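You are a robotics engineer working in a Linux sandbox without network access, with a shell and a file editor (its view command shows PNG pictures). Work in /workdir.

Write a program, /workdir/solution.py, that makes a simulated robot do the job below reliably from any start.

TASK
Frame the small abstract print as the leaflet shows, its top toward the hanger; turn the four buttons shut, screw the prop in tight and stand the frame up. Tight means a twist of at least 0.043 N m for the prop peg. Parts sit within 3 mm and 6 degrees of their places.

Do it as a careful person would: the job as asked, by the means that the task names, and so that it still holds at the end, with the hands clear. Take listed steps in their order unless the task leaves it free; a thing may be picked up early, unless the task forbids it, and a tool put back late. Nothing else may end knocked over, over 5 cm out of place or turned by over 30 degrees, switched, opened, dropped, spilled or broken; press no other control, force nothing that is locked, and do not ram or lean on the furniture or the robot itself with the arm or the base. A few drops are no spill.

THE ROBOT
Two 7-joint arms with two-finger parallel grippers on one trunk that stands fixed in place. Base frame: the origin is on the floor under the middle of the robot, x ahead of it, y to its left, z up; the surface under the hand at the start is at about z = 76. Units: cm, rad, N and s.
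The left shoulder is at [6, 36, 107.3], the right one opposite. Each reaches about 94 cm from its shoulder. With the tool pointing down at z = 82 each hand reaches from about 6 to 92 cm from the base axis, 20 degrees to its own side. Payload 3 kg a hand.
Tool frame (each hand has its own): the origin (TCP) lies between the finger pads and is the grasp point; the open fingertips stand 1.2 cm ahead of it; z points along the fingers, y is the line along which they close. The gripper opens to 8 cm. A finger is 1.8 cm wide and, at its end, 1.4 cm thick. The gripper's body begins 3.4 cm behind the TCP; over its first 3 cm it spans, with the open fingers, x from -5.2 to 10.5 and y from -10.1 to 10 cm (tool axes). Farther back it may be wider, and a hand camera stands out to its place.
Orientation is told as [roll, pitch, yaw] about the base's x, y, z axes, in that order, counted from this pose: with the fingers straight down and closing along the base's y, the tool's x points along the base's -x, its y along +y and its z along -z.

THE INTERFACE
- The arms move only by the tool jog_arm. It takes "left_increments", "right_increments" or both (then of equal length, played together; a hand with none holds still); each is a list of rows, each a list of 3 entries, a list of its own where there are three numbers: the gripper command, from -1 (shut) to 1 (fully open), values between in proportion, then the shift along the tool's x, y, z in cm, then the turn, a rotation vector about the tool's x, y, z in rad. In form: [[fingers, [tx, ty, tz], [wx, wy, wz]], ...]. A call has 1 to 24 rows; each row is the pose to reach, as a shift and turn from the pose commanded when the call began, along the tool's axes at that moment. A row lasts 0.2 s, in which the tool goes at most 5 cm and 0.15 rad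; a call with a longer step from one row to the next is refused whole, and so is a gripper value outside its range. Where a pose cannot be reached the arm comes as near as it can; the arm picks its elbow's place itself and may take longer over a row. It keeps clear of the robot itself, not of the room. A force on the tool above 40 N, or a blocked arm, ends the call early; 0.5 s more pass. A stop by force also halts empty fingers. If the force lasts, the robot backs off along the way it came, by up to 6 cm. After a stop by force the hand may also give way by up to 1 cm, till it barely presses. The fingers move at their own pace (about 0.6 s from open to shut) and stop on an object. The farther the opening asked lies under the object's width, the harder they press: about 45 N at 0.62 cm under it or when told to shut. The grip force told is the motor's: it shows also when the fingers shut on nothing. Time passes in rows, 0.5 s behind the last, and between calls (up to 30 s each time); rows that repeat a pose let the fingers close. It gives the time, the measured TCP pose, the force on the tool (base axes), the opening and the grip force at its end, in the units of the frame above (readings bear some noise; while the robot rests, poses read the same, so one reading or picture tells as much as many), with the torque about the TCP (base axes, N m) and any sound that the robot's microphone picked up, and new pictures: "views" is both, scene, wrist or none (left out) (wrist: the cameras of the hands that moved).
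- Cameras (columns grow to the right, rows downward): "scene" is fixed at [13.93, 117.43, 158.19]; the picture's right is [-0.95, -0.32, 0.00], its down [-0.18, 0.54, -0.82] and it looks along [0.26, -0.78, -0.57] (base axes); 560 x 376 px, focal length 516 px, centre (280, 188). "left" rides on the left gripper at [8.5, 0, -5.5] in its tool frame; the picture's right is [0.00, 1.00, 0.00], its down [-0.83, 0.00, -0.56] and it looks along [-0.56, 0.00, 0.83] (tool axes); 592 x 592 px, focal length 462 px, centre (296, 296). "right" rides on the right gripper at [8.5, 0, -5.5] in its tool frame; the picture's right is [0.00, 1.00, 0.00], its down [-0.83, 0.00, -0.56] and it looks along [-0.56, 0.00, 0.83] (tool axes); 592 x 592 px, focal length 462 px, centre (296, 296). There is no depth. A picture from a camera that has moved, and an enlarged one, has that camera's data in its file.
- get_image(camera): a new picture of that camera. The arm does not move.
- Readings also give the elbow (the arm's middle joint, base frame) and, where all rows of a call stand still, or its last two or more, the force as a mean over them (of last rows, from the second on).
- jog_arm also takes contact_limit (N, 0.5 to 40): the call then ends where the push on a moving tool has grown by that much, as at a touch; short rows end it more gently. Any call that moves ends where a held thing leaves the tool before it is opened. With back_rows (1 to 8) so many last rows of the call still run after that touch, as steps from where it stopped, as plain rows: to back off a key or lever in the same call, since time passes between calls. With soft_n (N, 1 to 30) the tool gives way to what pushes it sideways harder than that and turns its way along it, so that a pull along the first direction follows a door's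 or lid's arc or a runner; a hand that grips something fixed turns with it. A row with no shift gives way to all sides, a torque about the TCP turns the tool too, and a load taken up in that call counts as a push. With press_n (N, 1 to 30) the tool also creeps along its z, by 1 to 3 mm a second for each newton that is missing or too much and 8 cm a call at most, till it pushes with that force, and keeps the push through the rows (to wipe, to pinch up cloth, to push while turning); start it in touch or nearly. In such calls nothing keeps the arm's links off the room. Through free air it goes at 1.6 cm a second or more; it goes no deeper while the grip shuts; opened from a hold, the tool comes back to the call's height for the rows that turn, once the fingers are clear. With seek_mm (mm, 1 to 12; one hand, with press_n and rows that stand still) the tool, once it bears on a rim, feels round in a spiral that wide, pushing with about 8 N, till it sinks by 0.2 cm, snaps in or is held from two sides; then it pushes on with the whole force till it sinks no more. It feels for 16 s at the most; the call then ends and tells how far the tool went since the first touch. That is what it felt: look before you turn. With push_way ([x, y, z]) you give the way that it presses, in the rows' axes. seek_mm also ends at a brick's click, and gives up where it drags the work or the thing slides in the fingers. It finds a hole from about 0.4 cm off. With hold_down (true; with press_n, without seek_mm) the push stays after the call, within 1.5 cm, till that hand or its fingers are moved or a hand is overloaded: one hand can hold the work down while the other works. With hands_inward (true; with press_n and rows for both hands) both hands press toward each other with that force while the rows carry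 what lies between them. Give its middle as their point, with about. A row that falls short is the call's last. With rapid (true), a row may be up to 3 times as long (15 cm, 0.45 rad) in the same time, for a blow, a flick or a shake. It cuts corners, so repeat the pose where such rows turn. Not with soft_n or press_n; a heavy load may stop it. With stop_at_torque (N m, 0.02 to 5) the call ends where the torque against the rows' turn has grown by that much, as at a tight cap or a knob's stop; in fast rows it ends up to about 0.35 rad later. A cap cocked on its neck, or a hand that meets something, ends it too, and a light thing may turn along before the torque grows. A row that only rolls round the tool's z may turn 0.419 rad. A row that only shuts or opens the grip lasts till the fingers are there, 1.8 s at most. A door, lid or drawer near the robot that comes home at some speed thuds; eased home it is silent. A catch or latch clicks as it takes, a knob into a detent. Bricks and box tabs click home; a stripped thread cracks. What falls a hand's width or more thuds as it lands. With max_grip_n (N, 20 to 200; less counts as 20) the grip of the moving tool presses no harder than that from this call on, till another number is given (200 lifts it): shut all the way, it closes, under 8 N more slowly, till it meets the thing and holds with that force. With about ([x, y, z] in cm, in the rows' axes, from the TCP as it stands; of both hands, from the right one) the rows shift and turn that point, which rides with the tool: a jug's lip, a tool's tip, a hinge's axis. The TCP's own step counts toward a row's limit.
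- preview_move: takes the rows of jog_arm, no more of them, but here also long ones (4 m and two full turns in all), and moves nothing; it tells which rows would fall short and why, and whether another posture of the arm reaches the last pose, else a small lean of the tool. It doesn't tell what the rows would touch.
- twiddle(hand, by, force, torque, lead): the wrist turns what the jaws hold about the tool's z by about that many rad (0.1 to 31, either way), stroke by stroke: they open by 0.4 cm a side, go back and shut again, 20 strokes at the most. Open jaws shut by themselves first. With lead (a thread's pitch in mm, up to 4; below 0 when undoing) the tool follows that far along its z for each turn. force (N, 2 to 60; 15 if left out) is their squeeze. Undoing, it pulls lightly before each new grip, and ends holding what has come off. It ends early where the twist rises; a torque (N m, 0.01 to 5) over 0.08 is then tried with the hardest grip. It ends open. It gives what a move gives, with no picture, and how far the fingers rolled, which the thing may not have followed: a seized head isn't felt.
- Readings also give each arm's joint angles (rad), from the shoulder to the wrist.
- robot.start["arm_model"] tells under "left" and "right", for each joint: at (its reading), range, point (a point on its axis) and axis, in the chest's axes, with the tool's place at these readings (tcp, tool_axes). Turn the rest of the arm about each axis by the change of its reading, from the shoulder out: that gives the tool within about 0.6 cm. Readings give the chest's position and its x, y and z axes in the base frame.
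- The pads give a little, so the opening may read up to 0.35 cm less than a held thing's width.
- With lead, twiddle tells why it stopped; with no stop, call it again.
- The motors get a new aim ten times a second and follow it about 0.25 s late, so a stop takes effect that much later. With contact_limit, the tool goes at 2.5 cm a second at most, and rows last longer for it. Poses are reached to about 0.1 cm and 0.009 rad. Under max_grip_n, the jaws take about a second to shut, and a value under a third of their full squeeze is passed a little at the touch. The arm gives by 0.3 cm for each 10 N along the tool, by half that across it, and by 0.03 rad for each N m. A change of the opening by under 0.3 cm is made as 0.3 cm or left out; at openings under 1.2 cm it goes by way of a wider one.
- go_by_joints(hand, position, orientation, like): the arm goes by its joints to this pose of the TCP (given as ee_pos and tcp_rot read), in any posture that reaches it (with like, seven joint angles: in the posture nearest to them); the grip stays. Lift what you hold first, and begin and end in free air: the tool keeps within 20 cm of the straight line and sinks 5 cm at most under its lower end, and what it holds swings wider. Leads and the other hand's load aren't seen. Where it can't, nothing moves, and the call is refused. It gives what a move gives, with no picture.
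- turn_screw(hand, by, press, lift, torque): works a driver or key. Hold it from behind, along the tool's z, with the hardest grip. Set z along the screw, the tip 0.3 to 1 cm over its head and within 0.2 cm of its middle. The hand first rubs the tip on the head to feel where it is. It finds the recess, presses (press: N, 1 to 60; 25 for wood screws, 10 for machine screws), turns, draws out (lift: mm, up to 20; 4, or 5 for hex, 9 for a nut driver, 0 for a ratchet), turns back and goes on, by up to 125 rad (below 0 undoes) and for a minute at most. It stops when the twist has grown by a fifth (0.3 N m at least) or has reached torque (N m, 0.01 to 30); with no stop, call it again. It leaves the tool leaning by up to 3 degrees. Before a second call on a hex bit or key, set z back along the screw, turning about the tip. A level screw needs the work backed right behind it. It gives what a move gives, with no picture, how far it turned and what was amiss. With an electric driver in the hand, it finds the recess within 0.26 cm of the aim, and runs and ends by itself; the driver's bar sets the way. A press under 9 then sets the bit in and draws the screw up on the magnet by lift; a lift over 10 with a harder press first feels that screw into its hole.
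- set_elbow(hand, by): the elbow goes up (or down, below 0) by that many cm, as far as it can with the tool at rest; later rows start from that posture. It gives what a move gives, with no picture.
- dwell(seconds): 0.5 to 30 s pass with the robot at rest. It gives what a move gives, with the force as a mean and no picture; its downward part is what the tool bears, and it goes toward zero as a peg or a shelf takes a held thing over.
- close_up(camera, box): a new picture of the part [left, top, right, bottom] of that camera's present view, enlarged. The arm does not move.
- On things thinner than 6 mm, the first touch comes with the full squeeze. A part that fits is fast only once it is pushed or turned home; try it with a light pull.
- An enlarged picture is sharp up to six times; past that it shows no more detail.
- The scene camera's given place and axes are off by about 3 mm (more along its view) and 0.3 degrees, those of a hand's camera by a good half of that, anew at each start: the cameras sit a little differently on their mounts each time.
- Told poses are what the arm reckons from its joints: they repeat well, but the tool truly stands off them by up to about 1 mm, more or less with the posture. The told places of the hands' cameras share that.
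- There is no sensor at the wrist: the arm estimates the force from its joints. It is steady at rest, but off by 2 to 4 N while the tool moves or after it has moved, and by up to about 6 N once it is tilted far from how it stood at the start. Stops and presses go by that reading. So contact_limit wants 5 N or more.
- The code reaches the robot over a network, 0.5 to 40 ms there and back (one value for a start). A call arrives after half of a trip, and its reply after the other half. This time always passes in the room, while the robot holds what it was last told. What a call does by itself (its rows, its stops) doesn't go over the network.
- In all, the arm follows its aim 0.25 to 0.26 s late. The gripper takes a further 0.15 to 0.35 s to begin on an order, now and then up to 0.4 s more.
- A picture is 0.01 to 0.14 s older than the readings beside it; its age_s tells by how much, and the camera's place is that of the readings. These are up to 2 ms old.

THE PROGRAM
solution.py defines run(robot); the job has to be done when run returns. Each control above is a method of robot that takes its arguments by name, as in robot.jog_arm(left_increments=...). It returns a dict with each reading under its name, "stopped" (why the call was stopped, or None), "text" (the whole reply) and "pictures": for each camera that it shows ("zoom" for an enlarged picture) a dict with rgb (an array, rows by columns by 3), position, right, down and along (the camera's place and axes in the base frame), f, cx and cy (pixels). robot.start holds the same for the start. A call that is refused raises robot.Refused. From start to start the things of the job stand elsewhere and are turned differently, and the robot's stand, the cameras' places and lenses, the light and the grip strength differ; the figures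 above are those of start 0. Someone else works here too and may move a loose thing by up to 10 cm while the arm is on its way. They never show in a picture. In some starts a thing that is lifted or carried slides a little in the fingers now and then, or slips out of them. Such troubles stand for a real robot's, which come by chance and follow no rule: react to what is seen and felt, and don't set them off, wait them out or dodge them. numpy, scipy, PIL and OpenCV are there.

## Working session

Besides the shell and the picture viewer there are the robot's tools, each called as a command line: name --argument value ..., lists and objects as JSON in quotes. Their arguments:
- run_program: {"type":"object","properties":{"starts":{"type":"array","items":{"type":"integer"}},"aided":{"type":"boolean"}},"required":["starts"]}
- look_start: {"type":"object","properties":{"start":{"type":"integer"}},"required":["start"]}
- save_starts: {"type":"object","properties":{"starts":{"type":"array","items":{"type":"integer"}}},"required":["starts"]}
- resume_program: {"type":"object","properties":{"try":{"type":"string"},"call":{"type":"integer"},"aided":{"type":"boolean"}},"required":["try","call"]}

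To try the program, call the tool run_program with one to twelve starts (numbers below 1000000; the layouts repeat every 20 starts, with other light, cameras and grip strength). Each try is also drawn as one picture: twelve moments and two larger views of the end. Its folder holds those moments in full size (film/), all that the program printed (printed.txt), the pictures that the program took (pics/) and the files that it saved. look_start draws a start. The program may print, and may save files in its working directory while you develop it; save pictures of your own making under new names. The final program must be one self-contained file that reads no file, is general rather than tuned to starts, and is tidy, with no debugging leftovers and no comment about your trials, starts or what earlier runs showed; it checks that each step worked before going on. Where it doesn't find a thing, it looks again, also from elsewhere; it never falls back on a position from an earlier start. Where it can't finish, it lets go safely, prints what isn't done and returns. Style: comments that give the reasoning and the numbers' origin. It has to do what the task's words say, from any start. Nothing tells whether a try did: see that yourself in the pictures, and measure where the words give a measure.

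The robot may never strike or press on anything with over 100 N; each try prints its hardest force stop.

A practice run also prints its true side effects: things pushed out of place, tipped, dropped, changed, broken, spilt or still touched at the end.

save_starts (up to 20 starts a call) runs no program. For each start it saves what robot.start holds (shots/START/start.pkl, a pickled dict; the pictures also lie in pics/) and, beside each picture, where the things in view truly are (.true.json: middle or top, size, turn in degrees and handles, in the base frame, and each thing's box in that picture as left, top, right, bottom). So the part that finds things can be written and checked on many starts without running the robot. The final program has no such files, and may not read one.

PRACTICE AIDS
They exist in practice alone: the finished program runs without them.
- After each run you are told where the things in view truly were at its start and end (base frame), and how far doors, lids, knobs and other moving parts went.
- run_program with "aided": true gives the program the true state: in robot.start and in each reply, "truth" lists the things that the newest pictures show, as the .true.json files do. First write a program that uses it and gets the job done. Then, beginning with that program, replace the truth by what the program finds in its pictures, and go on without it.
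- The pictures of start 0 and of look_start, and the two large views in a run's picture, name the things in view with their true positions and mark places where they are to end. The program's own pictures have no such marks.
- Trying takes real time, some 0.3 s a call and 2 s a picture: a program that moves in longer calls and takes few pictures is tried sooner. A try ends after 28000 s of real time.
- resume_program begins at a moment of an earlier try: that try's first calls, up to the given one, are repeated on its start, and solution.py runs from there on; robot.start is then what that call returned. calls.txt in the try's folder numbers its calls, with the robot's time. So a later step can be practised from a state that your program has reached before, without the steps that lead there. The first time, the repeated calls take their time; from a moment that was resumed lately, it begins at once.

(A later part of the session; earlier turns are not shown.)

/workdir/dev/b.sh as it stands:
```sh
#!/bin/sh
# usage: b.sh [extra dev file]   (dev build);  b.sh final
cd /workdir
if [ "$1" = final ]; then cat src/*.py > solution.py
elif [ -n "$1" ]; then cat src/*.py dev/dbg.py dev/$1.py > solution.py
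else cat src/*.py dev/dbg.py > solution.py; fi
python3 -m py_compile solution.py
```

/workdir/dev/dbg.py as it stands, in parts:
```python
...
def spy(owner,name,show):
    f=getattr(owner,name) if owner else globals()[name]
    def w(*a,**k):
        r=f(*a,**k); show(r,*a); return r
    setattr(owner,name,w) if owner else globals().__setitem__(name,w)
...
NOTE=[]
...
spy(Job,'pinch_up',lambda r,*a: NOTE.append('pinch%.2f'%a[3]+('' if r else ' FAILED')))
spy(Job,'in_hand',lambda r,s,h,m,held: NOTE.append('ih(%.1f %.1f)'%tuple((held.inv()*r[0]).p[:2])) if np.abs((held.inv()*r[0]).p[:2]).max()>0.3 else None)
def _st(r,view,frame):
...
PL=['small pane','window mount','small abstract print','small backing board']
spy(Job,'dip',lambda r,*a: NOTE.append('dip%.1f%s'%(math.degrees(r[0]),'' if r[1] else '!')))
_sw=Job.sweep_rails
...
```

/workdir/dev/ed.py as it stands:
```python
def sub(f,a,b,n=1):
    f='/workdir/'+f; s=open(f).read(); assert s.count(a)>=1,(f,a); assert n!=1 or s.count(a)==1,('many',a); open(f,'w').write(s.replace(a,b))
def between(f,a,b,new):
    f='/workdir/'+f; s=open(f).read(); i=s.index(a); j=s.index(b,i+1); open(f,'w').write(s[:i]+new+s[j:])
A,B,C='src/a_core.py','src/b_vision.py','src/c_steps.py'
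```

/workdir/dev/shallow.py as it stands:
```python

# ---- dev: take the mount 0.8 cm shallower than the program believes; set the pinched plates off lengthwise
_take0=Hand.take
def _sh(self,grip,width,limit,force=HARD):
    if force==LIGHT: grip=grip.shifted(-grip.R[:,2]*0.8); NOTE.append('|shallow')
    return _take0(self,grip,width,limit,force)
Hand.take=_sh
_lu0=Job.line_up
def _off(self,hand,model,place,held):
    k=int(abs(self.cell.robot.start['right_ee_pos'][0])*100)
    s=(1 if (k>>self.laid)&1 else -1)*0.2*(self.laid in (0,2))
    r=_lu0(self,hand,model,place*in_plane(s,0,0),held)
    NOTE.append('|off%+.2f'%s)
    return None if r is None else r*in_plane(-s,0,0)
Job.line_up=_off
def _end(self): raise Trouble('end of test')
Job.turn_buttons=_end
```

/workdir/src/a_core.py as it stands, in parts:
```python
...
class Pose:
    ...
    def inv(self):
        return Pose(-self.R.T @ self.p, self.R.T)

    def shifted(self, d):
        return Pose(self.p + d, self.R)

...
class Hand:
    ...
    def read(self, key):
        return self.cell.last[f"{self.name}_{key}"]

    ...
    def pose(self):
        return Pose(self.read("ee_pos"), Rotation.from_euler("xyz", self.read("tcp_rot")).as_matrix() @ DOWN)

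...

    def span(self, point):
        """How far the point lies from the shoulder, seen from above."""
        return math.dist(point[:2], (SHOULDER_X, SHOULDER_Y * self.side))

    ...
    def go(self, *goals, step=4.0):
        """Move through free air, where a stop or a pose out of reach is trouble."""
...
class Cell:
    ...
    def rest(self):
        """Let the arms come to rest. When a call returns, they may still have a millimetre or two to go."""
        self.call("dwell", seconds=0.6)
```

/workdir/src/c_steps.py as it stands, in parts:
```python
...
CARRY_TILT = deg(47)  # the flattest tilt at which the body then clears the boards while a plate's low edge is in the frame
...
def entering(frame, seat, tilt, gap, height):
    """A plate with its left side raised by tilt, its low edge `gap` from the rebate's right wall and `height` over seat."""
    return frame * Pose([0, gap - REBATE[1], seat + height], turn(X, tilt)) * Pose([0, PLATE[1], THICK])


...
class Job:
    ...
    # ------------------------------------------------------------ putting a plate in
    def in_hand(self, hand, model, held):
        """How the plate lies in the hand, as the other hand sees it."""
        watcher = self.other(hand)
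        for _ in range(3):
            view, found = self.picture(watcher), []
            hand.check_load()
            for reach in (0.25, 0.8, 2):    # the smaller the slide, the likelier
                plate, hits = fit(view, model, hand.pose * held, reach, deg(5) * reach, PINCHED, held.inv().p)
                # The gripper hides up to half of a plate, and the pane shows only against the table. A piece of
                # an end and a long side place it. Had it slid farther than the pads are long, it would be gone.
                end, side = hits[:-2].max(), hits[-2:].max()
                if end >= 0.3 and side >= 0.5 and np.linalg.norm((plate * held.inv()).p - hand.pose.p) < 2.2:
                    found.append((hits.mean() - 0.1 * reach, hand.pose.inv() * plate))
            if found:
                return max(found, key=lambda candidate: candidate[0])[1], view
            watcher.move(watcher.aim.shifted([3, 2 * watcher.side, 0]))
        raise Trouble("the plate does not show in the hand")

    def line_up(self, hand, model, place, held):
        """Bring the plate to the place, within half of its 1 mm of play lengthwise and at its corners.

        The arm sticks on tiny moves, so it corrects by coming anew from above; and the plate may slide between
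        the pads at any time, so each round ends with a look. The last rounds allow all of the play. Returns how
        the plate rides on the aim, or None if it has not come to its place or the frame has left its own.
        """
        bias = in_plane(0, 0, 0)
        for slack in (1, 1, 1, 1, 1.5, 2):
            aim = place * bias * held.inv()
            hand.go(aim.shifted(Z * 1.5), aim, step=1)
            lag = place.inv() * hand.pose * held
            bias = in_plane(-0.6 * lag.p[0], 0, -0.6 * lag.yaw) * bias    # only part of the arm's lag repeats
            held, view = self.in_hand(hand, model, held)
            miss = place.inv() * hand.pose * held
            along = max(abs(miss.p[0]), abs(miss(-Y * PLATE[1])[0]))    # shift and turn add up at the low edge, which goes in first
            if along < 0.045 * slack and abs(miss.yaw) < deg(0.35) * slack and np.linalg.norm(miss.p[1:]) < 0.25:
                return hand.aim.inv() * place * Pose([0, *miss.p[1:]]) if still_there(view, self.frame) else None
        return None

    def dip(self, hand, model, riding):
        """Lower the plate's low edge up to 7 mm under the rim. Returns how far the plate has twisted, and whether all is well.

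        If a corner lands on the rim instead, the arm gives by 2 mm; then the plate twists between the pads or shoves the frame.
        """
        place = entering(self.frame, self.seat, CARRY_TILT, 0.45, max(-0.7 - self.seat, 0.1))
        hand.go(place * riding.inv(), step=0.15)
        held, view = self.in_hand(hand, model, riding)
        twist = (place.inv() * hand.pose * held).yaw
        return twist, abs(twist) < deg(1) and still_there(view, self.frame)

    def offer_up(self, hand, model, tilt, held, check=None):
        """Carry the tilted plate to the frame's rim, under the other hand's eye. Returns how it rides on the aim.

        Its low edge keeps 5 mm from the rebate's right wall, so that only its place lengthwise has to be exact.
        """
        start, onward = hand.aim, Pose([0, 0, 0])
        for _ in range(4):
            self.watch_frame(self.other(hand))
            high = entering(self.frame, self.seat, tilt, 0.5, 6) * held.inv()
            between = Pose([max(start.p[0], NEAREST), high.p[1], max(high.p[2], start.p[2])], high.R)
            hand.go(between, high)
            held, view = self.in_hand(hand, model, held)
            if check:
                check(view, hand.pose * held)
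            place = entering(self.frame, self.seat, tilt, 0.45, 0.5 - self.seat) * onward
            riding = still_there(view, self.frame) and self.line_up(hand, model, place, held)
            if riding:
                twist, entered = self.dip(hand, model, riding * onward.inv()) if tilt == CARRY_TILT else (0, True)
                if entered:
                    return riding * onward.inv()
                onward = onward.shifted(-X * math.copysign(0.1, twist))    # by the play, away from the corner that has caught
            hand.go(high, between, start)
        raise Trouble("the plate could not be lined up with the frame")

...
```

```bash
cd /workdir && for s in 5 9 12; do echo == $s; grep -m1 -B12 -A12 " l jog dip<" runs/091_start$s/log.txt | cut -c1-150 | grep -v -E "full_frame"; done
```

```text
== 5
    fit cool_edges [58.01 18.1  87.82] -0.23 d [-0.08  0.06 -0.05] [ 0.18  0.05 -0.22] [1.   1.   1.   0.88]
    still True [1.  1.  0.9 1. ] [-0.01 -0.01  0.  ] 0.02
      T pane [57.9, 18.0, 83.4] -90.0 47 [78.6, 88.2]
107 l jog line_up<_off [57.95 20.71 86.39] F [-0.2 -0.5  0.6] w 0.3 q [0.1, 0.4, 0.0, 2.2, 1.1, 0.8, -0.8] 
109 pic right in_hand<line_up<_off
    fit cool_edges [57.89 17.9  83.51] -0.22 d [ 0.01 -0.03 -0.  ] [0.69 0.05 0.12] [0.5  0.67 0.75 1.  ]
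    fit cool_edges [57.89 17.91 83.51] -0.19 d [ 0.01 -0.03 -0.  ] [0.68 0.13 0.09] [0.5  0.67 0.75 1.  ]
    fit cool_edges [57.89 17.91 83.51] -0.20 d [ 0.01 -0.03 -0.  ] [0.69 0.1  0.09] [0.5  0.67 0.75 1.  ]
    still True [1.  1.  0.9 1. ] [-0.01 -0.    0.  ] 0.01
      T pane [57.9, 18.0, 82.6] -91.0 45 [77.8, 87.4]
110 l jog dip<offer_up [58.05 20.86 85.49] F [0.1 1.7 7.9] w 0.3 q [0.1, 0.4, 0.0, 2.2, 1.1, 0.8, -0.8] 
113 pic right in_hand<dip<offer_up
    fit cool_edges [58.16 18.07 82.66] -0.78 d [0.01 0.07 0.  ] [-0.  -0.  -0.8] [0.17 0.   0.88 0.  ]
    fit cool_edges [57.9  17.66 82.28] 0.02 d [-0.24 -0.48  0.03] [-0.11  0.29  0.05] [0.33 0.5  0.   0.5 ]
    fit cool_edges [57.88 16.6  81.09] -0.12 d [-0.24 -2.08 -0.02] [ 0.65 -0.18  0.36] [0.17 0.33 0.38 1.  ]
    still True [0.88 1.   0.7  1.  ] [0. 0. 0.] 0.01
      T frame [58.0, 19.3, 77.1] 88.0 0 [76.0, 78.3]
      T pane [57.6, 17.6, 82.1] -96.0 44 [77.0, 87.3]
114 l jog lay_in<bring_pane [57.97 20.45 84.9 ] F [1.  0.6 9.4] w 0.34 q [0.1, 0.4, 0.0, 2.2, 1.2, 0.8, -0.8] 
      T pane [57.7, 17.9, 81.9] -96.0 42 [77.0, 86.9]
115 l jog lay_in<bring_pane [58.08 20.57 85.03] F [-0.1  0.2  0.4] w 1.5 q [0.1, 0.4, 0.0, 2.2, 1.2, 0.8, -0.8] 
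      T pane [57.9, 20.4, 79.2] -92.0 14 [77.0, 81.5]
== 9
    fit cool_edges [77.52  4.   87.81] 0.40 d [-0.21  0.08 -0.02] [-0.02  0.13  0.03] [1.   1.   0.75 0.88]
    still True [1.  1.  0.9 1. ] [-0.01 -0.01  0.  ] -0.01
      T pane [77.7, 3.9, 83.4] -90.0 47 [78.6, 88.2]
107 l jog line_up<_off [77.79  6.68 86.39] F [-1.7 -0.4 -1.9] w 0.3 q [-0.1, 1.0, 0.5, 1.3, 0.4, 0.8, -0.1] 
109 pic right in_hand<line_up<_off
    fit cool_edges [77.61  3.88 83.55] 0.22 d [ 0.02 -0.01 -0.01] [-0.28 -0.43  0.19] [0.83 0.83 0.75 1.  ]
    fit cool_edges [77.61  3.88 83.55] 0.23 d [ 0.02 -0.01 -0.01] [-0.27 -0.43  0.19] [0.83 0.83 0.75 1.  ]
    fit cool_edges [77.61  3.88 83.53] 0.30 d [ 0.02 -0.02 -0.02] [ 0.   -0.29  0.14] [0.83 0.83 0.75 1.  ]
    still True [1.  1.  0.8 1. ] [-0.   -0.01  0.  ] -0.00
      T pane [77.7, 4.0, 82.6] -91.0 45 [77.8, 87.5]
110 l jog dip<offer_up [77.88  6.79 85.55] F [0.1 1.2 6.7] w 0.3 q [-0.1, 1.0, 0.5, 1.3, 0.4, 0.8, -0.1] 
113 pic right in_hand<dip<offer_up
    fit cool_edges [77.61  3.91 82.78] 0.31 d [-0.22 -0.01  0.05] [-1.1   0.07 -0.21] [0.83 0.83 0.62 0.  ]
    fit cool_edges [77.65  3.61 82.36] 0.55 d [-0.18 -0.52 -0.02] [-0.47 -0.22  0.42] [0.83 0.67 0.   0.5 ]
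    fit cool_edges [77.65  2.54 81.18] 0.18 d [-0.17 -2.11 -0.06] [-0.03 -0.99  0.7 ] [0.67 0.67 0.12 1.  ]
    still True [1.  1.  0.8 1. ] [-0.01 -0.    0.  ] -0.01
      T frame [77.7, 5.3, 77.1] 89.0 0 [76.0, 78.3]
      T pane [77.4, 3.5, 82.1] -96.0 44 [77.0, 87.3]
114 l jog lay_in<bring_pane [77.84  6.45 84.95] F [0.5 1.1 9.2] w 0.34 q [-0.1, 1.0, 0.5, 1.3, 0.4, 0.8, -0.1] 
      T pane [77.5, 3.8, 81.9] -96.0 42 [77.0, 86.9]
115 l jog lay_in<bring_pane [77.91  6.48 85.12] F [-0.3  0.  -0.8] w 1.5 q [-0.1, 1.0, 0.6, 1.3, 0.4, 0.8, -0.1] 
      T pane [77.7, 6.6, 78.9] -92.0 17 [76.9, 80.9]
== 12
    fit cool_edges [44.7  13.6  87.83] -0.04 d [ 0.13  0.07 -0.04] [ 0.15 -0.08  0.18] [1. 1. 1. 1.]
    still True [1.  1.  0.9 1. ] [-0.01 -0.02  0.  ] -0.02
      T pane [44.7, 13.5, 83.5] -90.0 47 [78.7, 88.2]
101 l jog line_up<_off [44.69 17.58 87.88] F [1.7 0.4 2. ] w 0.24 q [0.2, 0.1, 0.0, 2.6, 1.3, 0.7, -0.9] 
103 pic right in_hand<line_up<_off
    fit cool_edges [44.81 13.42 83.6 ] 0.01 d [ 0.01 -0.    0.03] [ 0.47  0.07 -0.09] [0.67 0.67 1.   1.  ]
    fit cool_edges [44.81 13.42 83.6 ] -0.04 d [ 0.01 -0.    0.03] [ 0.48  0.01 -0.08] [0.67 0.67 1.   1.  ]
    fit cool_edges [44.81 13.42 83.6 ] 0.01 d [ 0.01 -0.    0.03] [ 0.47  0.07 -0.09] [0.67 0.67 1.   1.  ]
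    still True [1.  1.  0.9 1. ] [ 0.   -0.03  0.  ] 0.02
      T pane [44.8, 13.5, 82.6] -89.0 45 [77.8, 87.4]
104 l jog dip<offer_up [44.72 17.76 86.84] F [2.9 2.4 7.7] w 0.24 q [0.2, 0.1, 0.0, 2.6, 1.4, 0.7, -1.0] 
107 pic right in_hand<dip<offer_up
    fit cool_edges [44.94 13.42 82.69] -0.09 d [ 0.23 -0.03  0.11] [-0.97 -0.15 -0.16] [0.67 0.5  1.   0.  ]
    fit cool_edges [44.91 13.19 82.48] -0.55 d [ 0.19 -0.33  0.14] [-1.09 -1.15  0.21] [0.67 0.67 0.   0.62]
    fit cool_edges [44.96 12.11 81.17] -0.13 d [ 0.21 -2.03  0.01] [ 1.25  0.15 -0.55] [0.33 0.33 0.25 1.  ]
    still True [1.  1.  0.8 1. ] [-0.   -0.03  0.  ] 0.04
      T frame [44.5, 14.7, 77.1] 92.0 0 [76.0, 78.3]
      T pane [45.1, 13.1, 82.1] -85.0 44 [77.1, 87.2]
108 l jog lay_in<bring_pane [44.75 17.37 86.29] F [ 1.2  4.3 10.2] w 0.3 q [0.2, 0.1, 0.1, 2.6, 1.4, 0.7, -0.9] 
      T pane [45.1, 13.2, 81.9] -84.0 42 [77.0, 86.9]
109 l jog lay_in<bring_pane [44.75 17.35 86.45] F [3.  2.6 1.6] w 1.56 q [0.2, 0.1, 0.1, 2.6, 1.4, 0.7, -1.0] 
      T frame [44.5, 14.6, 77.1] 92.0 0 [76.0, 78.3]
```

```bash
cd /workdir && grep -h -B12 " l jog dip<" runs/088_*/log.txt runs/089_*/log.txt | grep -E " l jog (line_up|dip)" | awk '{print $4, $0}' | sed -E 's/^([a-z_]+)<[^ ]* .*F (\[[^]]*\]).*/\1 \2/' | tr '\n' ' ' | sed 's/line_up/\nline_up/g'
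cat > /tmp/e.py <<'EOF'
exec(open('/workdir/dev/ed.py').read())
between(C,'    def dip(self, hand, model, riding):','    def offer_up(','''    def dip(self, hand, riding):
        """Lower the plate's low edge up to 7 mm under the rim. Returns +1 or -1 for the end at which it has caught, or 0.

        A corner that lands on the rim pushes back with 6 to 8 N, and its torque tells which one it is.
        """
        place = entering(self.frame, self.seat, CARRY_TILT, 0.45, max(-0.7 - self.seat, 0.1))
        force, torque = hand.wrench()
        hand.go(place * riding.inv(), step=0.15)
        push, twist = np.subtract(hand.wrench(), (force, torque))
        return -np.sign(twist @ self.frame.R[:, 1]) * (push[2] > 4)

''')
sub(C,'''                twist, entered = self.dip(hand, model, riding * onward.inv()) if tilt == CARRY_TILT else (0, True)
                if entered:
                    return riding * onward.inv()
                onward = onward.shifted(-X * math.copysign(0.1, twist))    # by the play, away from the corner that has caught
''','''                riding = riding * onward.inv()
                caught = tilt == CARRY_TILT and self.dip(hand, riding)    # a flatter plate can be rubbed in afterwards
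                if not caught:
                    return riding
                onward = onward.shifted(-X * 0.1 * caught)    # by the play
''')
sub(A,'''    def span(self, point):''','''    def wrench(self):
        """The force on the tool and its torque about the TCP, at rest."""
        self.cell.rest()
        return self.read("ft_force"), self.read("torque")

    def span(self, point):''')
sub(C,'''    def in_hand(self, hand, model, held):
        """How the plate lies in the hand, as the other hand sees it."""''','''    def in_hand(self, hand, model, held, slide):
        """How the plate lies in the hand, as the other hand sees it. It may have slid by up to `slide` since it lay as `held`."""''')
sub(C,'''                # The gripper hides up to half of a plate, and the pane shows only against the table. A piece of
                # an end and a long side place it. Had it slid farther than the pads are long, it would be gone.
''','''                # The gripper hides up to half of a plate, and the pane shows only against the table.
                # A piece of an end and a long side place it.
''')
sub(C,'''hand.pose.p) < 2.2:''','''hand.pose.p) < slide:''')
sub(C,'''            held, view = self.in_hand(hand, model, held)
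            miss =''','''            held, view = self.in_hand(hand, model, held, 1.5)
            miss =''')
sub(C,'''            held, view = self.in_hand(hand, model, held)
            if check:''','''            held, view = self.in_hand(hand, model, held, 2.5)
            if check:''')
sub('dev/dbg.py','''spy(Job,'dip',lambda r,*a: NOTE.append('dip%.1f%s'%(math.degrees(r[0]),'' if r[1] else '!')))''','''WR=[]
spy(Hand,'wrench',lambda r,h: WR.append((np.array(r),h.aim.inv()*h.pose)))
spy(Job,'dip',lambda r,*a: NOTE.append('dip%+d(F%.1f T%.2f)'%(r,(WR[-1][0]-WR[-2][0])[0,2],(WR[-1][0]-WR[-2][0])[1,1])))''')
sub('dev/dbg.py','lambda r,s,h,m,held: NOTE','lambda r,s,h,m,held,*a: NOTE')
sub('dev/shallow.py','''    NOTE.append('|off%+.2f'%s)
''','''    NOTE.append('|off%+.2f'%s)
''')
sub('dev/shallow.py','''Job.turn_buttons=_end''','''Job.bring_backing=lambda self,h: _end(self)''')
EOF
python3 /tmp/e.py && dev/b.sh shallow; grep -B3 -A2 REFUSED runs/091_start12/log.txt | cut -c1-170
```

```text
line_up [-0.2 -0.3 -0.8] dip [-0.4  0.9  2.7] 
line_up [-2.3 -1.8 -1. ] dip [-2.3 -2.1 -0.7] 
line_up [-3.1 -1.  -1.1] dip [-2.4 -1.5 -1.5] 
line_up [ 1.4  0.9 -0.3] dip [ 1.2  0.1 -1.2] 
line_up [2.5 1.5 0.6] dip [ 2.2  1.2 -0.1] 
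line_up [-1.3  0.8 -0.4] dip [0.5 1.1 1.2] 
line_up [0.3 0.1 1.2] dip [-0.5  0.7  0.6] 
line_up [-0.2 -0.7 -0.4] dip [-0.2 -0.7  0. ] 
line_up [ 0.4  0.  -0.2] dip [ 0.3  0.3 -0.5] 
line_up [1.4 0.7 1. ] dip [2.5 1.1 0.6] 
line_up [3.4 1.1 0.3] dip [2.2 1.5 1.6] 
line_up [-0.7 -0.4  0.1] dip [-1.2  0.3  0.4] 
line_up [0.1 1.  0.2] dip [-0.8  1.3  1.2] 199 l jog deepen<pick_by_edge [30.15 -3.88 94.  ] F [ 0.4 -0.2  0. ] w 0.3 q [-0.8, 0.1, 1.8, 2.5, -0.2, 0.7, -2.0] 
      T print [30.2, -3.9, 98.0] 127.0 90 [91.6, 104.3]
200 l jog turn_over<bring_print [ 30.13  -3.86 102.  ] F [ 0.7  0.3 -0.3] w 0.3 q [-1.2, 0.3, 2.3, 2.4, -0.2, 0.9, -0.4] 
   REFUSED go_by_joints it found no way there; nothing moved
      T print [40.1, 24.2, 104.0] -177.0 90 [97.7, 110.4]
201 l jog turn_over<bring_print [ 40.07  24.22 108.07] F [0.1 1.  0.6] w 0.3 q [-2.1, 0.8, 2.5, 2.6, -0.5, 1.2, 0.7] 
```

run_program --starts '[1,5,9]' --aided true

```text
start 1: the program ran to its end; ended at 388 s after 242 calls; force stops 0; side effects: none; picture: runs/092_start1/film.png
truly, at the start (base frame, cm): small photo frame middle [43.1, 6.0, 77.1], turned 80.0 degrees; small pane middle [36.3, 40.7, 78.7], turned -88.0 degrees; window mount middle [36.9, 24.7, 78.7], turned -88.0 degrees; small abstract print middle [37.0, -13.8, 78.8], turned -89.0 degrees; small backing board middle [37.3, -29.8, 79.3], turned 91.0 degrees; prop peg middle [49.8, -21.6, 80.8], turned -89.0 degrees; spray bottle trigger middle [52.4, 48.6, 98.5], turned to -0.0 degrees (shut 0.0, open 20.0); checked cloth middle [59.8, -33.3, 76.6], its own corners [[66.5, -37.8, 76.5], [68.1, -40.7, 76.3], [68.7, -40.0, 76.1], [60.2, -32.2, 76.9]], 26% lying open; lower left turn button middle [47.8, -2.2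, 78.6], turned to 0.0 degrees (shut 0.0, open 180.0); sand abstract print middle [70.6, -18.3, 76.0], its own corners [[56.4, -6.9, 76.0], [55.2, -27.9, 76.0], [84.8, -29.7, 76.0], [86.1, -8.7, 76.0]], 100% lying open; kitten print middle [70.8, -18.2, 76.1], its own corners [[56.6, -6.9, 76.1], [55.5, -27.9, 76.1], [85.1, -29.4, 76.1], [86.2, -8.5, 76.1]], 100% lying open; rust abstract print middle [71.1, -18.1, 76.1], its own corners [[56.7, -6.9, 76.1], [55.7, -27.9, 76.1], [85.4, -29.2, 76.1], [86.4, -8.2, 76.1]], 100% lying open; upper right turn button middle [38.0, 14.2, 78.6], turned to 0.0 degrees (shut 0.0, open 180.0); spray bottle middle [53.0, 45.0, 89.5], turned -80.0 degrees; print board middle [39.7, -21.7, 77.6], turned -89.0 degrees; lower right turn button middle [48.3, 12.4, 78.6], turned to 0.0 degrees (shut 0.0, open 180.0)
truly, at the end (base frame, cm): small photo frame middle [49.1, 4.9, 77.1], turned 91.0 degrees; small pane middle [49.2, 4.9, 77.1], turned -89.0 degrees; window mount middle [49.0, 4.9, 77.4], turned -89.0 degrees; small abstract print middle [49.0, 4.9, 77.7], turned -89.0 degrees; small backing board middle [37.3, -29.7, 79.3], turned 91.0 degrees; prop peg middle [49.7, -21.7, 80.8], turned -88.0 degrees; spray bottle trigger middle [52.4, 48.6, 98.5], turned to -0.0 degrees (shut 0.0, open 20.0); spray bottle middle [53.0, 45.0, 89.5], turned -80.0 degrees; pane board middle [36.6, 32.7, 77.3], turned -88.0 degrees
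truly, parts that move: spray bottle trigger turns from 0 (shut) to 20 (open) degrees: -0 at the start, -0 to -0 on the way, -0 at the end; lower left turn button turns from 0 (shut) to 180 (open) degrees: 0 at the start, 0 to 0 on the way, 0 at the end; upper right turn button turns from 0 (shut) to 180 (open) degrees: 0 at the start, 0 to 0 on the way, 0 at the end; lower right turn button turns from 0 (shut) to 180 (open) degrees: 0 at the start, 0 to 0 on the way, 0 at the end; left table drawer slides from 0 (shut) to 340 (open) mm: 0 at the start, 0 to 0 on the way, 0 at the end; upper left turn button turns from 0 (shut) to 180 (open) degrees: 0 at the start, 0 to 0 on the way, 0 at the end
187 STOP ['deepen', 'pick_by_edge'] stopped in row 19 (left hand): the force on the tool changed by as much as was a
Stopped: end of test. Not done: the backing, the buttons, the peg, standing the frame up.
draw(-0.0 0.7) pinch1.41 deep1.4  |off+0.20 dip+1(F4.6 T-0.52)  |off+0.20 dip+0(F-1.5 T-0.06) 0.03 0.06 |shallow  |off+0.00 0.04 0.03 draw(-1.4 0.7) pinch1.46 deep3.5  |off-0.20 dip-1(F4.1 T0.18)  |off-0.20 dip+0(F1.0 T0.17) -0.01 -0.01

start 5: the program ran to its end; ended at 470 s after 285 calls; force stops 0; side effects: none; picture: runs/092_start5/film.png
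truly, at the start (base frame, cm): small photo frame middle [53.0, 20.0, 77.1], turned 90.0 degrees; small pane middle [46.0, 53.1, 78.7], turned -92.0 degrees; window mount middle [45.5, 37.1, 78.7], turned -92.0 degrees; small abstract print middle [46.3, 2.5, 78.7], turned -88.0 degrees; small backing board middle [47.0, -13.5, 79.2], turned 92.0 degrees; prop peg middle [59.3, -5.1, 80.7], turned -87.0 degrees; upper right turn button middle [46.5, 27.2, 78.6], turned to 0.0 degrees (shut 0.0, open 180.0); print board middle [49.1, -5.4, 77.6], turned -88.0 degrees; lower right turn button middle [57.0, 27.2, 78.6], turned to 0.0 degrees (shut 0.0, open 180.0); upper left turn button middle [48.5, 12.8, 78.6], turned to 0.0 degrees (shut 0.0, open 180.0); pane board middle [45.8, 45.1, 77.3], turned -92.0 degrees; lower left turn button middle [59.0, 12.8, 78.6], turned to 0.0 degrees (shut 0.0, open 180.0); checked cloth middle [69.9, -18.2, 76.6], its own corners [[76.4, -22.8, 76.5], [78.1, -25.6, 76.3], [78.7, -25.0, 76.1], [70.2, -17.1, 77.0]], 26% lying open; spray bottle trigger middle [62.4, 63.6, 98.5], turned to -0.0 degrees (shut 0.0, open 20.0); left table drawer middle [54.7, 34.0, 67.1], slid to 0.0 (shut 0.0, open 34.0); spray bottle middle [63.0, 60.0, 89.5], turned -80.0 degrees
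truly, at the end (base frame, cm): small photo frame middle [58.2, 18.7, 77.1], turned 90.0 degrees; window mount middle [58.1, 18.7, 77.4], turned -90.0 degrees; small abstract print middle [58.1, 18.6, 77.7], turned -90.0 degrees; small backing board middle [47.0, -13.5, 79.2], turned 92.0 degrees; prop peg middle [59.3, -5.1, 80.7], turned -87.0 degrees; spray bottle trigger middle [62.4, 63.6, 98.5], turned to -0.0 degrees (shut 0.0, open 20.0); pane board middle [45.8, 45.1, 77.3], turned -92.0 degrees; spray bottle middle [63.0, 60.0, 89.5], turned -80.0 degrees
truly, parts that move: upper right turn button turns from 0 (shut) to 180 (open) degrees: 0 at the start, 0 to 0 on the way, 0 at the end; lower right turn button turns from 0 (shut) to 180 (open) degrees: 0 at the start, 0 to 0 on the way, 0 at the end; upper left turn button turns from 0 (shut) to 180 (open) degrees: 0 at the start, 0 to 0 on the way, 0 at the end; lower left turn button turns from 0 (shut) to 180 (open) degrees: 0 at the start, 0 to 0 on the way, 0 at the end; spray bottle trigger turns from 0 (shut) to 20 (open) degrees: -0 at the start, -0 to -0 on the way, -0 at the end; left table drawer slides from 0 (shut) to 340 (open) mm: 0 at the start, 0 to 0 on the way, 0 at the end; right table drawer slides from 0 (shut) to 340 (open) mm: 0 at the start, 0 to 0 on the way, 0 at the end
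28 SHORT right [ 55.3  20.1 103.9] [ 49.3  20.  110.5]  can: row 4 (row 4: the arm is stretched; short by 1.4 cm and 0.017 rad)']
231 STOP ['deepen', 'pick_by_edge'] stopped in row 19 (left hand): the force on the tool changed by as much as was a
Stopped: end of test. Not done: the backing, the buttons, the peg, standing the frame up.
draw(0.0 0.7) pinch1.41 deep3.5  |off-0.20 dip-1(F5.3 T0.57)  |off-0.20 dip-1(F7.2 T0.14)  |off-0.20 dip+0(F-0.5 T0.16) 0.05 0.04 |shallow slid(0.22 0.23 0.4) |off+0.00 0.04 0.04 draw(-1.3 0.6) pinch1.46 deep3.5  |off-0.20 dip+0(F3.1 T0.31) 0.22 0.53 0.04 0.03

start 9: the program ran to its end; ended at 459 s after 270 calls; force stops 0; side effects: none; picture: runs/092_start9/film.png
truly, at the start (base frame, cm): small photo frame middle [74.2, 5.7, 77.1], turned 87.0 degrees; small pane middle [66.0, 40.4, 78.7], turned -85.0 degrees; window mount middle [67.4, 24.5, 78.7], turned -85.0 degrees; small abstract print middle [66.4, -13.5, 78.7], turned -87.0 degrees; small backing board middle [67.4, -29.4, 79.2], turned 93.0 degrees; prop peg middle [79.6, -20.9, 80.7], turned -87.0 degrees; print board middle [69.4, -21.3, 77.6], turned -87.0 degrees; upper left turn button middle [69.3, -1.3, 78.6], turned to 0.0 degrees (shut 0.0, open 180.0); pane board middle [66.7, 32.4, 77.3], turned -85.0 degrees; upper right turn button middle [68.0, 13.2, 78.6], turned to 0.0 degrees (shut 0.0, open 180.0); right table drawer middle [74.7, -38.3, 67.1], slid to 0.0 (shut 0.0, open 34.0); checked cloth middle [89.8, -33.2, 76.6], its own corners [[96.4, -37.8, 76.5], [98.1, -40.6, 76.3], [98.6, -40.0, 76.1], [90.2, -32.1, 76.9]], 26% lying open; lower left turn button middle [79.8, -1.8, 78.6], turned to 0.0 degrees (shut 0.0,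 open 180.0); spray bottle trigger middle [82.4, 48.6, 98.5], turned to -0.0 degrees (shut 0.0, open 20.0)
truly, at the end (base frame, cm): small photo frame middle [77.5, 5.2, 77.1], turned 90.0 degrees; window mount middle [77.5, 5.2, 77.4], turned -90.0 degrees; small abstract print middle [77.5, 5.1, 77.7], turned -90.0 degrees; small backing board middle [67.4, -29.4, 79.2], turned 93.0 degrees; prop peg middle [79.6, -20.9, 80.7], turned -87.0 degrees
truly, parts that move: upper left turn button turns from 0 (shut) to 180 (open) degrees: 0 at the start, 0 to 0 on the way, 0 at the end; upper right turn button turns from 0 (shut) to 180 (open) degrees: 0 at the start, 0 to 0 on the way, 0 at the end; right table drawer slides from 0 (shut) to 340 (open) mm: 0 at the start, 0 to 0 on the way, 0 at the end; lower left turn button turns from 0 (shut) to 180 (open) degrees: 0 at the start, 0 to 0 on the way, 0 at the end; spray bottle trigger turns from 0 (shut) to 20 (open) degrees: -0 at the start, -0 to -0 on the way, -0 at the end; lower right turn button turns from 0 (shut) to 180 (open) degrees: 0 at the start, 0 to 0 on the way, 0 at the end; left table drawer slides from 0 (shut) to 340 (open) mm: 0 at the start, 0 to 0 on the way, 0 at the end
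31 SHORT right [ 72.5  14.8 102.9] [ 68.6  11.9 104.3]  can: row 8 (row 8: the arm is stretched; short by 0.8 cm and 0.052 rad)']
Stopped: end of test. Not done: the backing, the buttons, the peg, standing the frame up.
draw(-0.1 0.7) pinch1.37 deep3.5  |off-0.20 dip-1(F7.5 T0.62)  |off-0.20 dip+0(F0.6 T0.06) 1.17 1.14 0.05 0.07 |shallow  |off+0.00 0.04 0.06 draw(-1.6 0.6) pinch1.41 deep3.5  |off+0.20 dip+0(F3.7 T-0.43) 0.36 0.21 0.02 0.03
```

```bash
cd /workdir && grep -l REFUSED runs/0[5-9]*/log.txt | tr '\n' ' '; echo; for f in runs/064_start72 runs/06*_start12 runs/05*_start52; do [ -f $f/log.txt ] && { echo $f; grep -E "turn_over" $f/log.txt | cut -c1-160; }; done; grep -E "pinch_up|deepen" runs/091_start12/log.txt | tail -13 | sed -E 's/F \[[^]]*\]//' | cut -c1-130; grep -E " l jog (lay_in|dip|offer_up)" runs/091_start12/log.txt | tail -7 | sed -E 's/F \[[^]]*\]//' | cut -c1-130
```

```text
runs/050_start52/log.txt runs/051_start45/log.txt runs/051_start53/log.txt runs/051_start72/log.txt runs/058_start41/log.txt runs/060_start73/log.txt runs/061_start73/log.txt runs/063_start73/log.txt runs/064_start72/log.txt runs/064_start73/log.txt runs/073_start116/log.txt runs/089_start12/log.txt runs/090_start12/log.txt runs/091_start12/log.txt 
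runs/064_start72
162 l jog turn_over<put_print [ 29.63  -0.49 101.96] F [ 0.9 -0.9 -0.5] w 0.21 q [-1.7, 0.3, 2.7, 2.5, -0.2, 0.9, -0.4] 
163 l jog unwind<turn_over [ 35.02  12.01 116.71] F [-0.3 -0.2 -0.1] w 0.18 q [-1.7, 0.6, 2.5, 2.3, -0.1, 1.5, 0.9] 
164 l jog turn_over<put_print [ 39.97  24.96 106.03] F [-0.4  0.2  2.4] w 0.18 q [-2.0, 1.2, 2.0, 2.8, -0.3, 0.9, 0.4] 
runs/050_start52
6 l jog turn_over [ 29.77  -0.75 102.01] F [-0.6 -0.4 -0.7] w 2.96 q [-1.5, 0.3, 2.5, 2.5, -0.2, 0.9, -0.4] 
7 l jog unwind<turn_over [ 34.99  12.03 116.62] F [-1.1 -2.1 -0.2] w 2.96 q [-1.8, 0.6, 2.5, 2.3, -0.1, 1.5, 0.9] 
8 l go_ unwind<turn_over [ 34.94  12.03 116.63] F [-0.6 -1.6 -0.7] w 2.96 q [0.0, -0.5, 0.5, 2.2, 0.3, 1.6, 0.4] 
9 l jog turn_over [ 40.01  25.29 106.01] F [-1.3 -0.2 -0.9] w 2.96 q [0.0, -0.6, -0.1, 2.7, 0.9, 1.2, -0.5] 
15 l jog turn_over [ 27.97  -1.08 102.  ] F [-1.5 -1.6 -0.1] w 2.96 q [-1.6, 0.3, 2.6, 2.5, -0.2, 0.9, -0.4] 
16 l jog unwind<turn_over [ 34.97  12.01 116.69] F [-1.9 -1.4 -1.8] w 2.96 q [-1.8, 0.6, 2.5, 2.3, -0.1, 1.5, 0.9] 
17 l go_ unwind<turn_over [ 34.98  11.98 116.66] F [-0.7 -1.6  0.2] w 2.96 q [0.0, -0.5, 0.5, 2.2, 0.3, 1.6, 0.4] 
18 l jog turn_over [ 39.97  25.03 105.94] F [-0.2 -1.1 -1.2] w 2.96 q [0.0, -0.6, -0.1, 2.8, 0.9, 1.2, -0.5] 
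23 l jog turn_over [ 30.01   5.96 101.97] F [-1.7 -0.9 -1.6] w 2.96 q [0.4, -0.5, 0.5, 2.7, 0.3, 1.0, -0.9] 
24 l jog unwind<turn_over [ 34.98  12.08 116.61] F [-2.1 -1.6 -0.9] w 2.96 q [-0.0, -0.5, 0.5, 2.2, 0.3, 1.6, 0.4] 
25 l go_ unwind<turn_over [ 34.93  12.03 116.63] F [-1.8 -1.6 -0.8] w 2.96 q [-0.0, -0.5, 0.5, 2.2, 0.3, 1.6, 0.4] 
26 l jog turn_over [ 39.97  32.06 105.95] F [-0.1  0.8 -1.2] w 2.96 q [-0.1, -0.5, -0.2, 2.7, 0.7, 1.3, -0.6] 
32 l jog turn_over [ 29.97  -9.06 102.04] F [-1.7 -1.  -2.1] w 2.96 q [-1.3, 0.1, 2.4, 2.3, -0.1, 0.9, -0.4] 
33 l jog unwind<turn_over [ 34.93  12.06 116.6 ] F [-1.1 -1.9 -0.2] w 2.96 q [-1.8, 0.6, 2.5, 2.3, -0.1, 1.5, 0.9] 
34 l go_ unwind<turn_over [ 34.91  12.   116.65] F [-0.4  0.  -0.3] w 2.96 q [0.0, -0.5, 0.5, 2.2, 0.3, 1.6, 0.4] 
35 l jog turn_over [ 39.94  16.99 106.06] F [ 0.4 -0.2 -1.3] w 2.96 q [0.1, -0.5, 0.1, 2.7, 1.1, 1.1, -0.4] 
41 l jog turn_over [ 27.96 -14.08 101.97] F [-1.4 -2.  -1.2] w 2.96 q [0.9, 0.1, 0.3, 2.1, -0.0, 1.0, -0.4] 
42 l jog unwind<turn_over [ 34.92  12.05 116.67] F [-0.8 -1.   0.1] w 2.96 q [0.5, -0.5, 0.1, 2.3, 0.2, 1.5, 0.6] 
43 l go_ unwind<turn_over [ 34.93  12.   116.65] F [-1.2 -0.6  0.7] w 2.96 q [0.0, -0.5, 0.5, 2.2, 0.3, 1.6, 0.4] 
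44 l jog turn_over [ 40.03  12.04 106.02] F [ 0.1  0.  -1. ] w 2.96 q [0.2, -0.5, 0.2, 2.7, 1.2, 1.0, -0.4] 
50 l jog turn_over [ 34.94 -16.77 102.02] F [-0.6 -1.  -0.7] w 2.96 q [1.1, 0.2, -0.0, 1.9, 0.0, 1.0, -0.5] 
51 l jog unwind<turn_over [ 34.9   12.06 116.7 ] F [-1.1 -0.4 -0.2] w 2.96 q [0.8, -0.5, -0.2, 2.3, 0.1, 1.5, 0.7] 
52 l go_ unwind<turn_over [ 34.97  12.03 116.64] F [-1.3 -1.5 -0.3] w 2.96 q [0.0, -0.5, 0.5, 2.2, 0.3, 1.6, 0.4] 
53 l jog turn_over [ 39.95   9.33 106.04] F [ 0.6 -0.2  0.2] w 2.96 q [0.2, -0.5, 0.2, 2.7, 1.2, 0.9, -0.4] 
59 l jog turn_over [ 34.95  -1.13 102.  ] F [-0.9 -0.3 -0.5] w 2.96 q [-1.5, 0.2, 2.5, 2.4, -0.2, 0.9, -0.5] 
60 l jog unwind<turn_over [ 34.99  12.02 116.67] F [-0.9 -1.6 -0.2] w 2.96 q [-1.7, 0.6, 2.5, 2.3, -0.1, 1.5, 0.9] 
61 l go_ unwind<turn_over [ 34.96  12.07 116.65] F [-2.  -0.9 -1.6] w 2.96 q [0.0, -0.5, 0.5, 2.2, 0.3, 1.6, 0.4] 
62 l jog turn_over [ 39.97  25.09 105.97] F [ 0.5 -0.4 -0.2] w 2.96 q [0.0, -0.6, -0.1, 2.8, 0.9, 1.2, -0.5] 
68 l jog turn_over [ 34.92   5.91 102.05] F [-0.6 -0.4 -1.2] w 2.96 q [-1.6, 0.4, 2.5, 2.6, -0.3, 1.0, -0.5] 
69 l jog unwind<turn_over [ 34.98  11.94 116.66] F [-1.2 -1.  -0.7] w 2.96 q [-1.8, 0.6, 2.5, 2.3, -0.1, 1.5, 0.9] 
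70 l go_ unwind<turn_over [ 34.96  12.06 116.61] F [-2.2 -1.3 -0.4] w 2.96 q [0.0, -0.5, 0.5, 2.2, 0.3, 1.6, 0.4] 
71 l jog turn_over [ 40.02  32.06 105.99] F [-0.1 -0.5 -0.8] w 2.96 q [-0.0, -0.5, -0.2, 2.7, 0.7, 1.3, -0.6] 
77 l jog turn_over [ 39.96 -18.03 102.  ] F [-0.4 -1.5 -0.9] w 2.96 q [1.0, 0.3, 0.0, 1.8, 0.0, 1.1, -0.6] 
78 l jog unwind<turn_over [ 34.93  12.04 116.66] F [-1.3 -0.6 -0.4] w 2.96 q [0.8, -0.5, -0.2, 2.3, 0.1, 1.5, 0.7] 
79 l go_ unwind<turn_over [ 34.99  12.01 116.64] F [-1.3 -0.3  0.4] w 2.96 q [0.0, -0.5, 0.5, 2.2, 0.3, 1.6, 0.4] 
80 l jog turn_over [ 40.02   8.07 106.04] F [0.3 0.1 0.3] w 2.96 q [0.2, -0.4, 0.3, 2.7, 1.2, 0.9, -0.3] 
86 l jog turn_over [ 39.99   3.96 102.03] F [-1.4 -0.7 -0.1] w 2.96 q [-1.7, 0.2, 2.4, 2.4, -0.2, 0.9, -0.7] 
87 l jog unwind<turn_over [ 34.91  11.95 116.65] F [-0.8 -2.1 -0.4] w 2.96 q [-1.8, 0.6, 2.5, 2.3, -0.1, 1.5, 0.9] 
88 l go_ unwind<turn_over [ 34.92  12.   116.63] F [-0.8 -1.7 -0.6] w 2.96 q [0.0, -0.5, 0.5, 2.2, 0.3, 1.6, 0.4] 
89 l jog turn_over [ 39.99  29.95 106.07] F [-0.8  0.5 -0.8] w 2.96 q [-0.0, -0.5, -0.2, 2.7, 0.8, 1.3, -0.5] 
187 l jog pinch_up<pick_by_edge [30.37  1.54 97.05]  w 3.4 q [0.3, -0.3, 0.7, 2.6, 0.2, 0.8, -0.8] 
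188 l go_ pinch_up<pick_by_edge [30.49  3.27 89.55]  w 3.4 q [-0.9, 0.5, 1.5, 2.9, -0.2, -0.1, -2.4] 
189 l jog pinch_up<pick_by_edge [30.47  3.28 81.53]  w 3.4 q [-0.3, 0.6, 1.0, 2.9, -0.2, -0.4, -2.6] 
190 l jog pinch_up<pick_by_edge [30.37  1.56 79.04]  w 3.4 q [-0.2, 0.7, 0.8, 2.8, -0.1, -0.4, -2.6] 
191 l jog pinch_up<pick_by_edge [30.45  1.53 79.41]  w 2.16 q [-0.2, 0.7, 0.9, 2.8, -0.1, -0.4, -2.6] 
192 l jog pinch_up<pick_by_edge [30.3  -0.61 86.14]  w 0.22 q [-0.5, 0.8, 1.1, 2.9, -0.3, -0.5, -2.6] 
193 l jog pinch_up<pick_by_edge [30.35 -0.55 91.14]  w 0.22 q [-0.7, 0.7, 1.3, 2.9, -0.3, -0.3, -2.5] 
194 l jog deepen<pick_by_edge [30.19 -3.83 92.86]  w 0.22 q [-0.8, 0.0, 1.8, 2.5, -0.1, 0.7, -2.1] 
195 l jog deepen<pick_by_edge [30.18 -3.86 91.04]  w 0.22 q [-0.8, -0.1, 1.9, 2.5, 0.2, 0.6, -2.3] stopped in row 19 (left hand): 
196 l jog deepen<pick_by_edge [30.18 -3.85 91.04]  w 0.84 q [-0.8, -0.1, 1.9, 2.5, 0.2, 0.6, -2.3] 
197 l jog deepen<pick_by_edge [30.13 -3.84 88.98]  w 0.84 q [-0.9, -0.2, 2.0, 2.5, 0.3, 0.6, -2.4] 
198 l jog deepen<pick_by_edge [30.13 -3.83 88.98]  w 0.3 q [-0.9, -0.2, 2.0, 2.5, 0.3, 0.6, -2.4] 
199 l jog deepen<pick_by_edge [30.15 -3.88 94.  ]  w 0.3 q [-0.8, 0.1, 1.8, 2.5, -0.2, 0.7, -2.0] 
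205 l jog offer_up<lay_in [44.46 15.33 91.23]  w 0.3 q [-1.4, 0.8, 1.5, 2.8, -0.2, 0.2, 0.3] 
211 l jog dip<offer_up [44.47 15.36 85.46]  w 0.24 q [-1.2, 0.8, 1.2, 2.7, -0.3, 0.1, 0.2] 
215 l jog lay_in<bring_print [44.49 15.21 85.36]  w 0.26 q [-1.2, 0.8, 1.2, 2.7, -0.3, 0.1, 0.2] 
216 l jog lay_in<bring_print [44.48 15.17 85.47]  w 1.5 q [-1.2, 0.8, 1.2, 2.7, -0.3, 0.1, 0.2] 
217 l jog lay_in<bring_print [44.25 18.12 80.79]  w 5.52 q [-0.7, 0.5, 0.9, 2.7, -0.2, 0.1, 0.4] 
218 l jog lay_in<bring_print [44.19 19.08 80.83]  w 5.52 q [-0.8, 0.5, 0.9, 2.7, -0.2, 0.1, 0.4] 
219 l jog lay_in<bring_print [44.29 19.06 84.76]  w 5.52 q [-1.0, 0.4, 1.3, 2.7, -0.2, 0.2, 0.4] 
```

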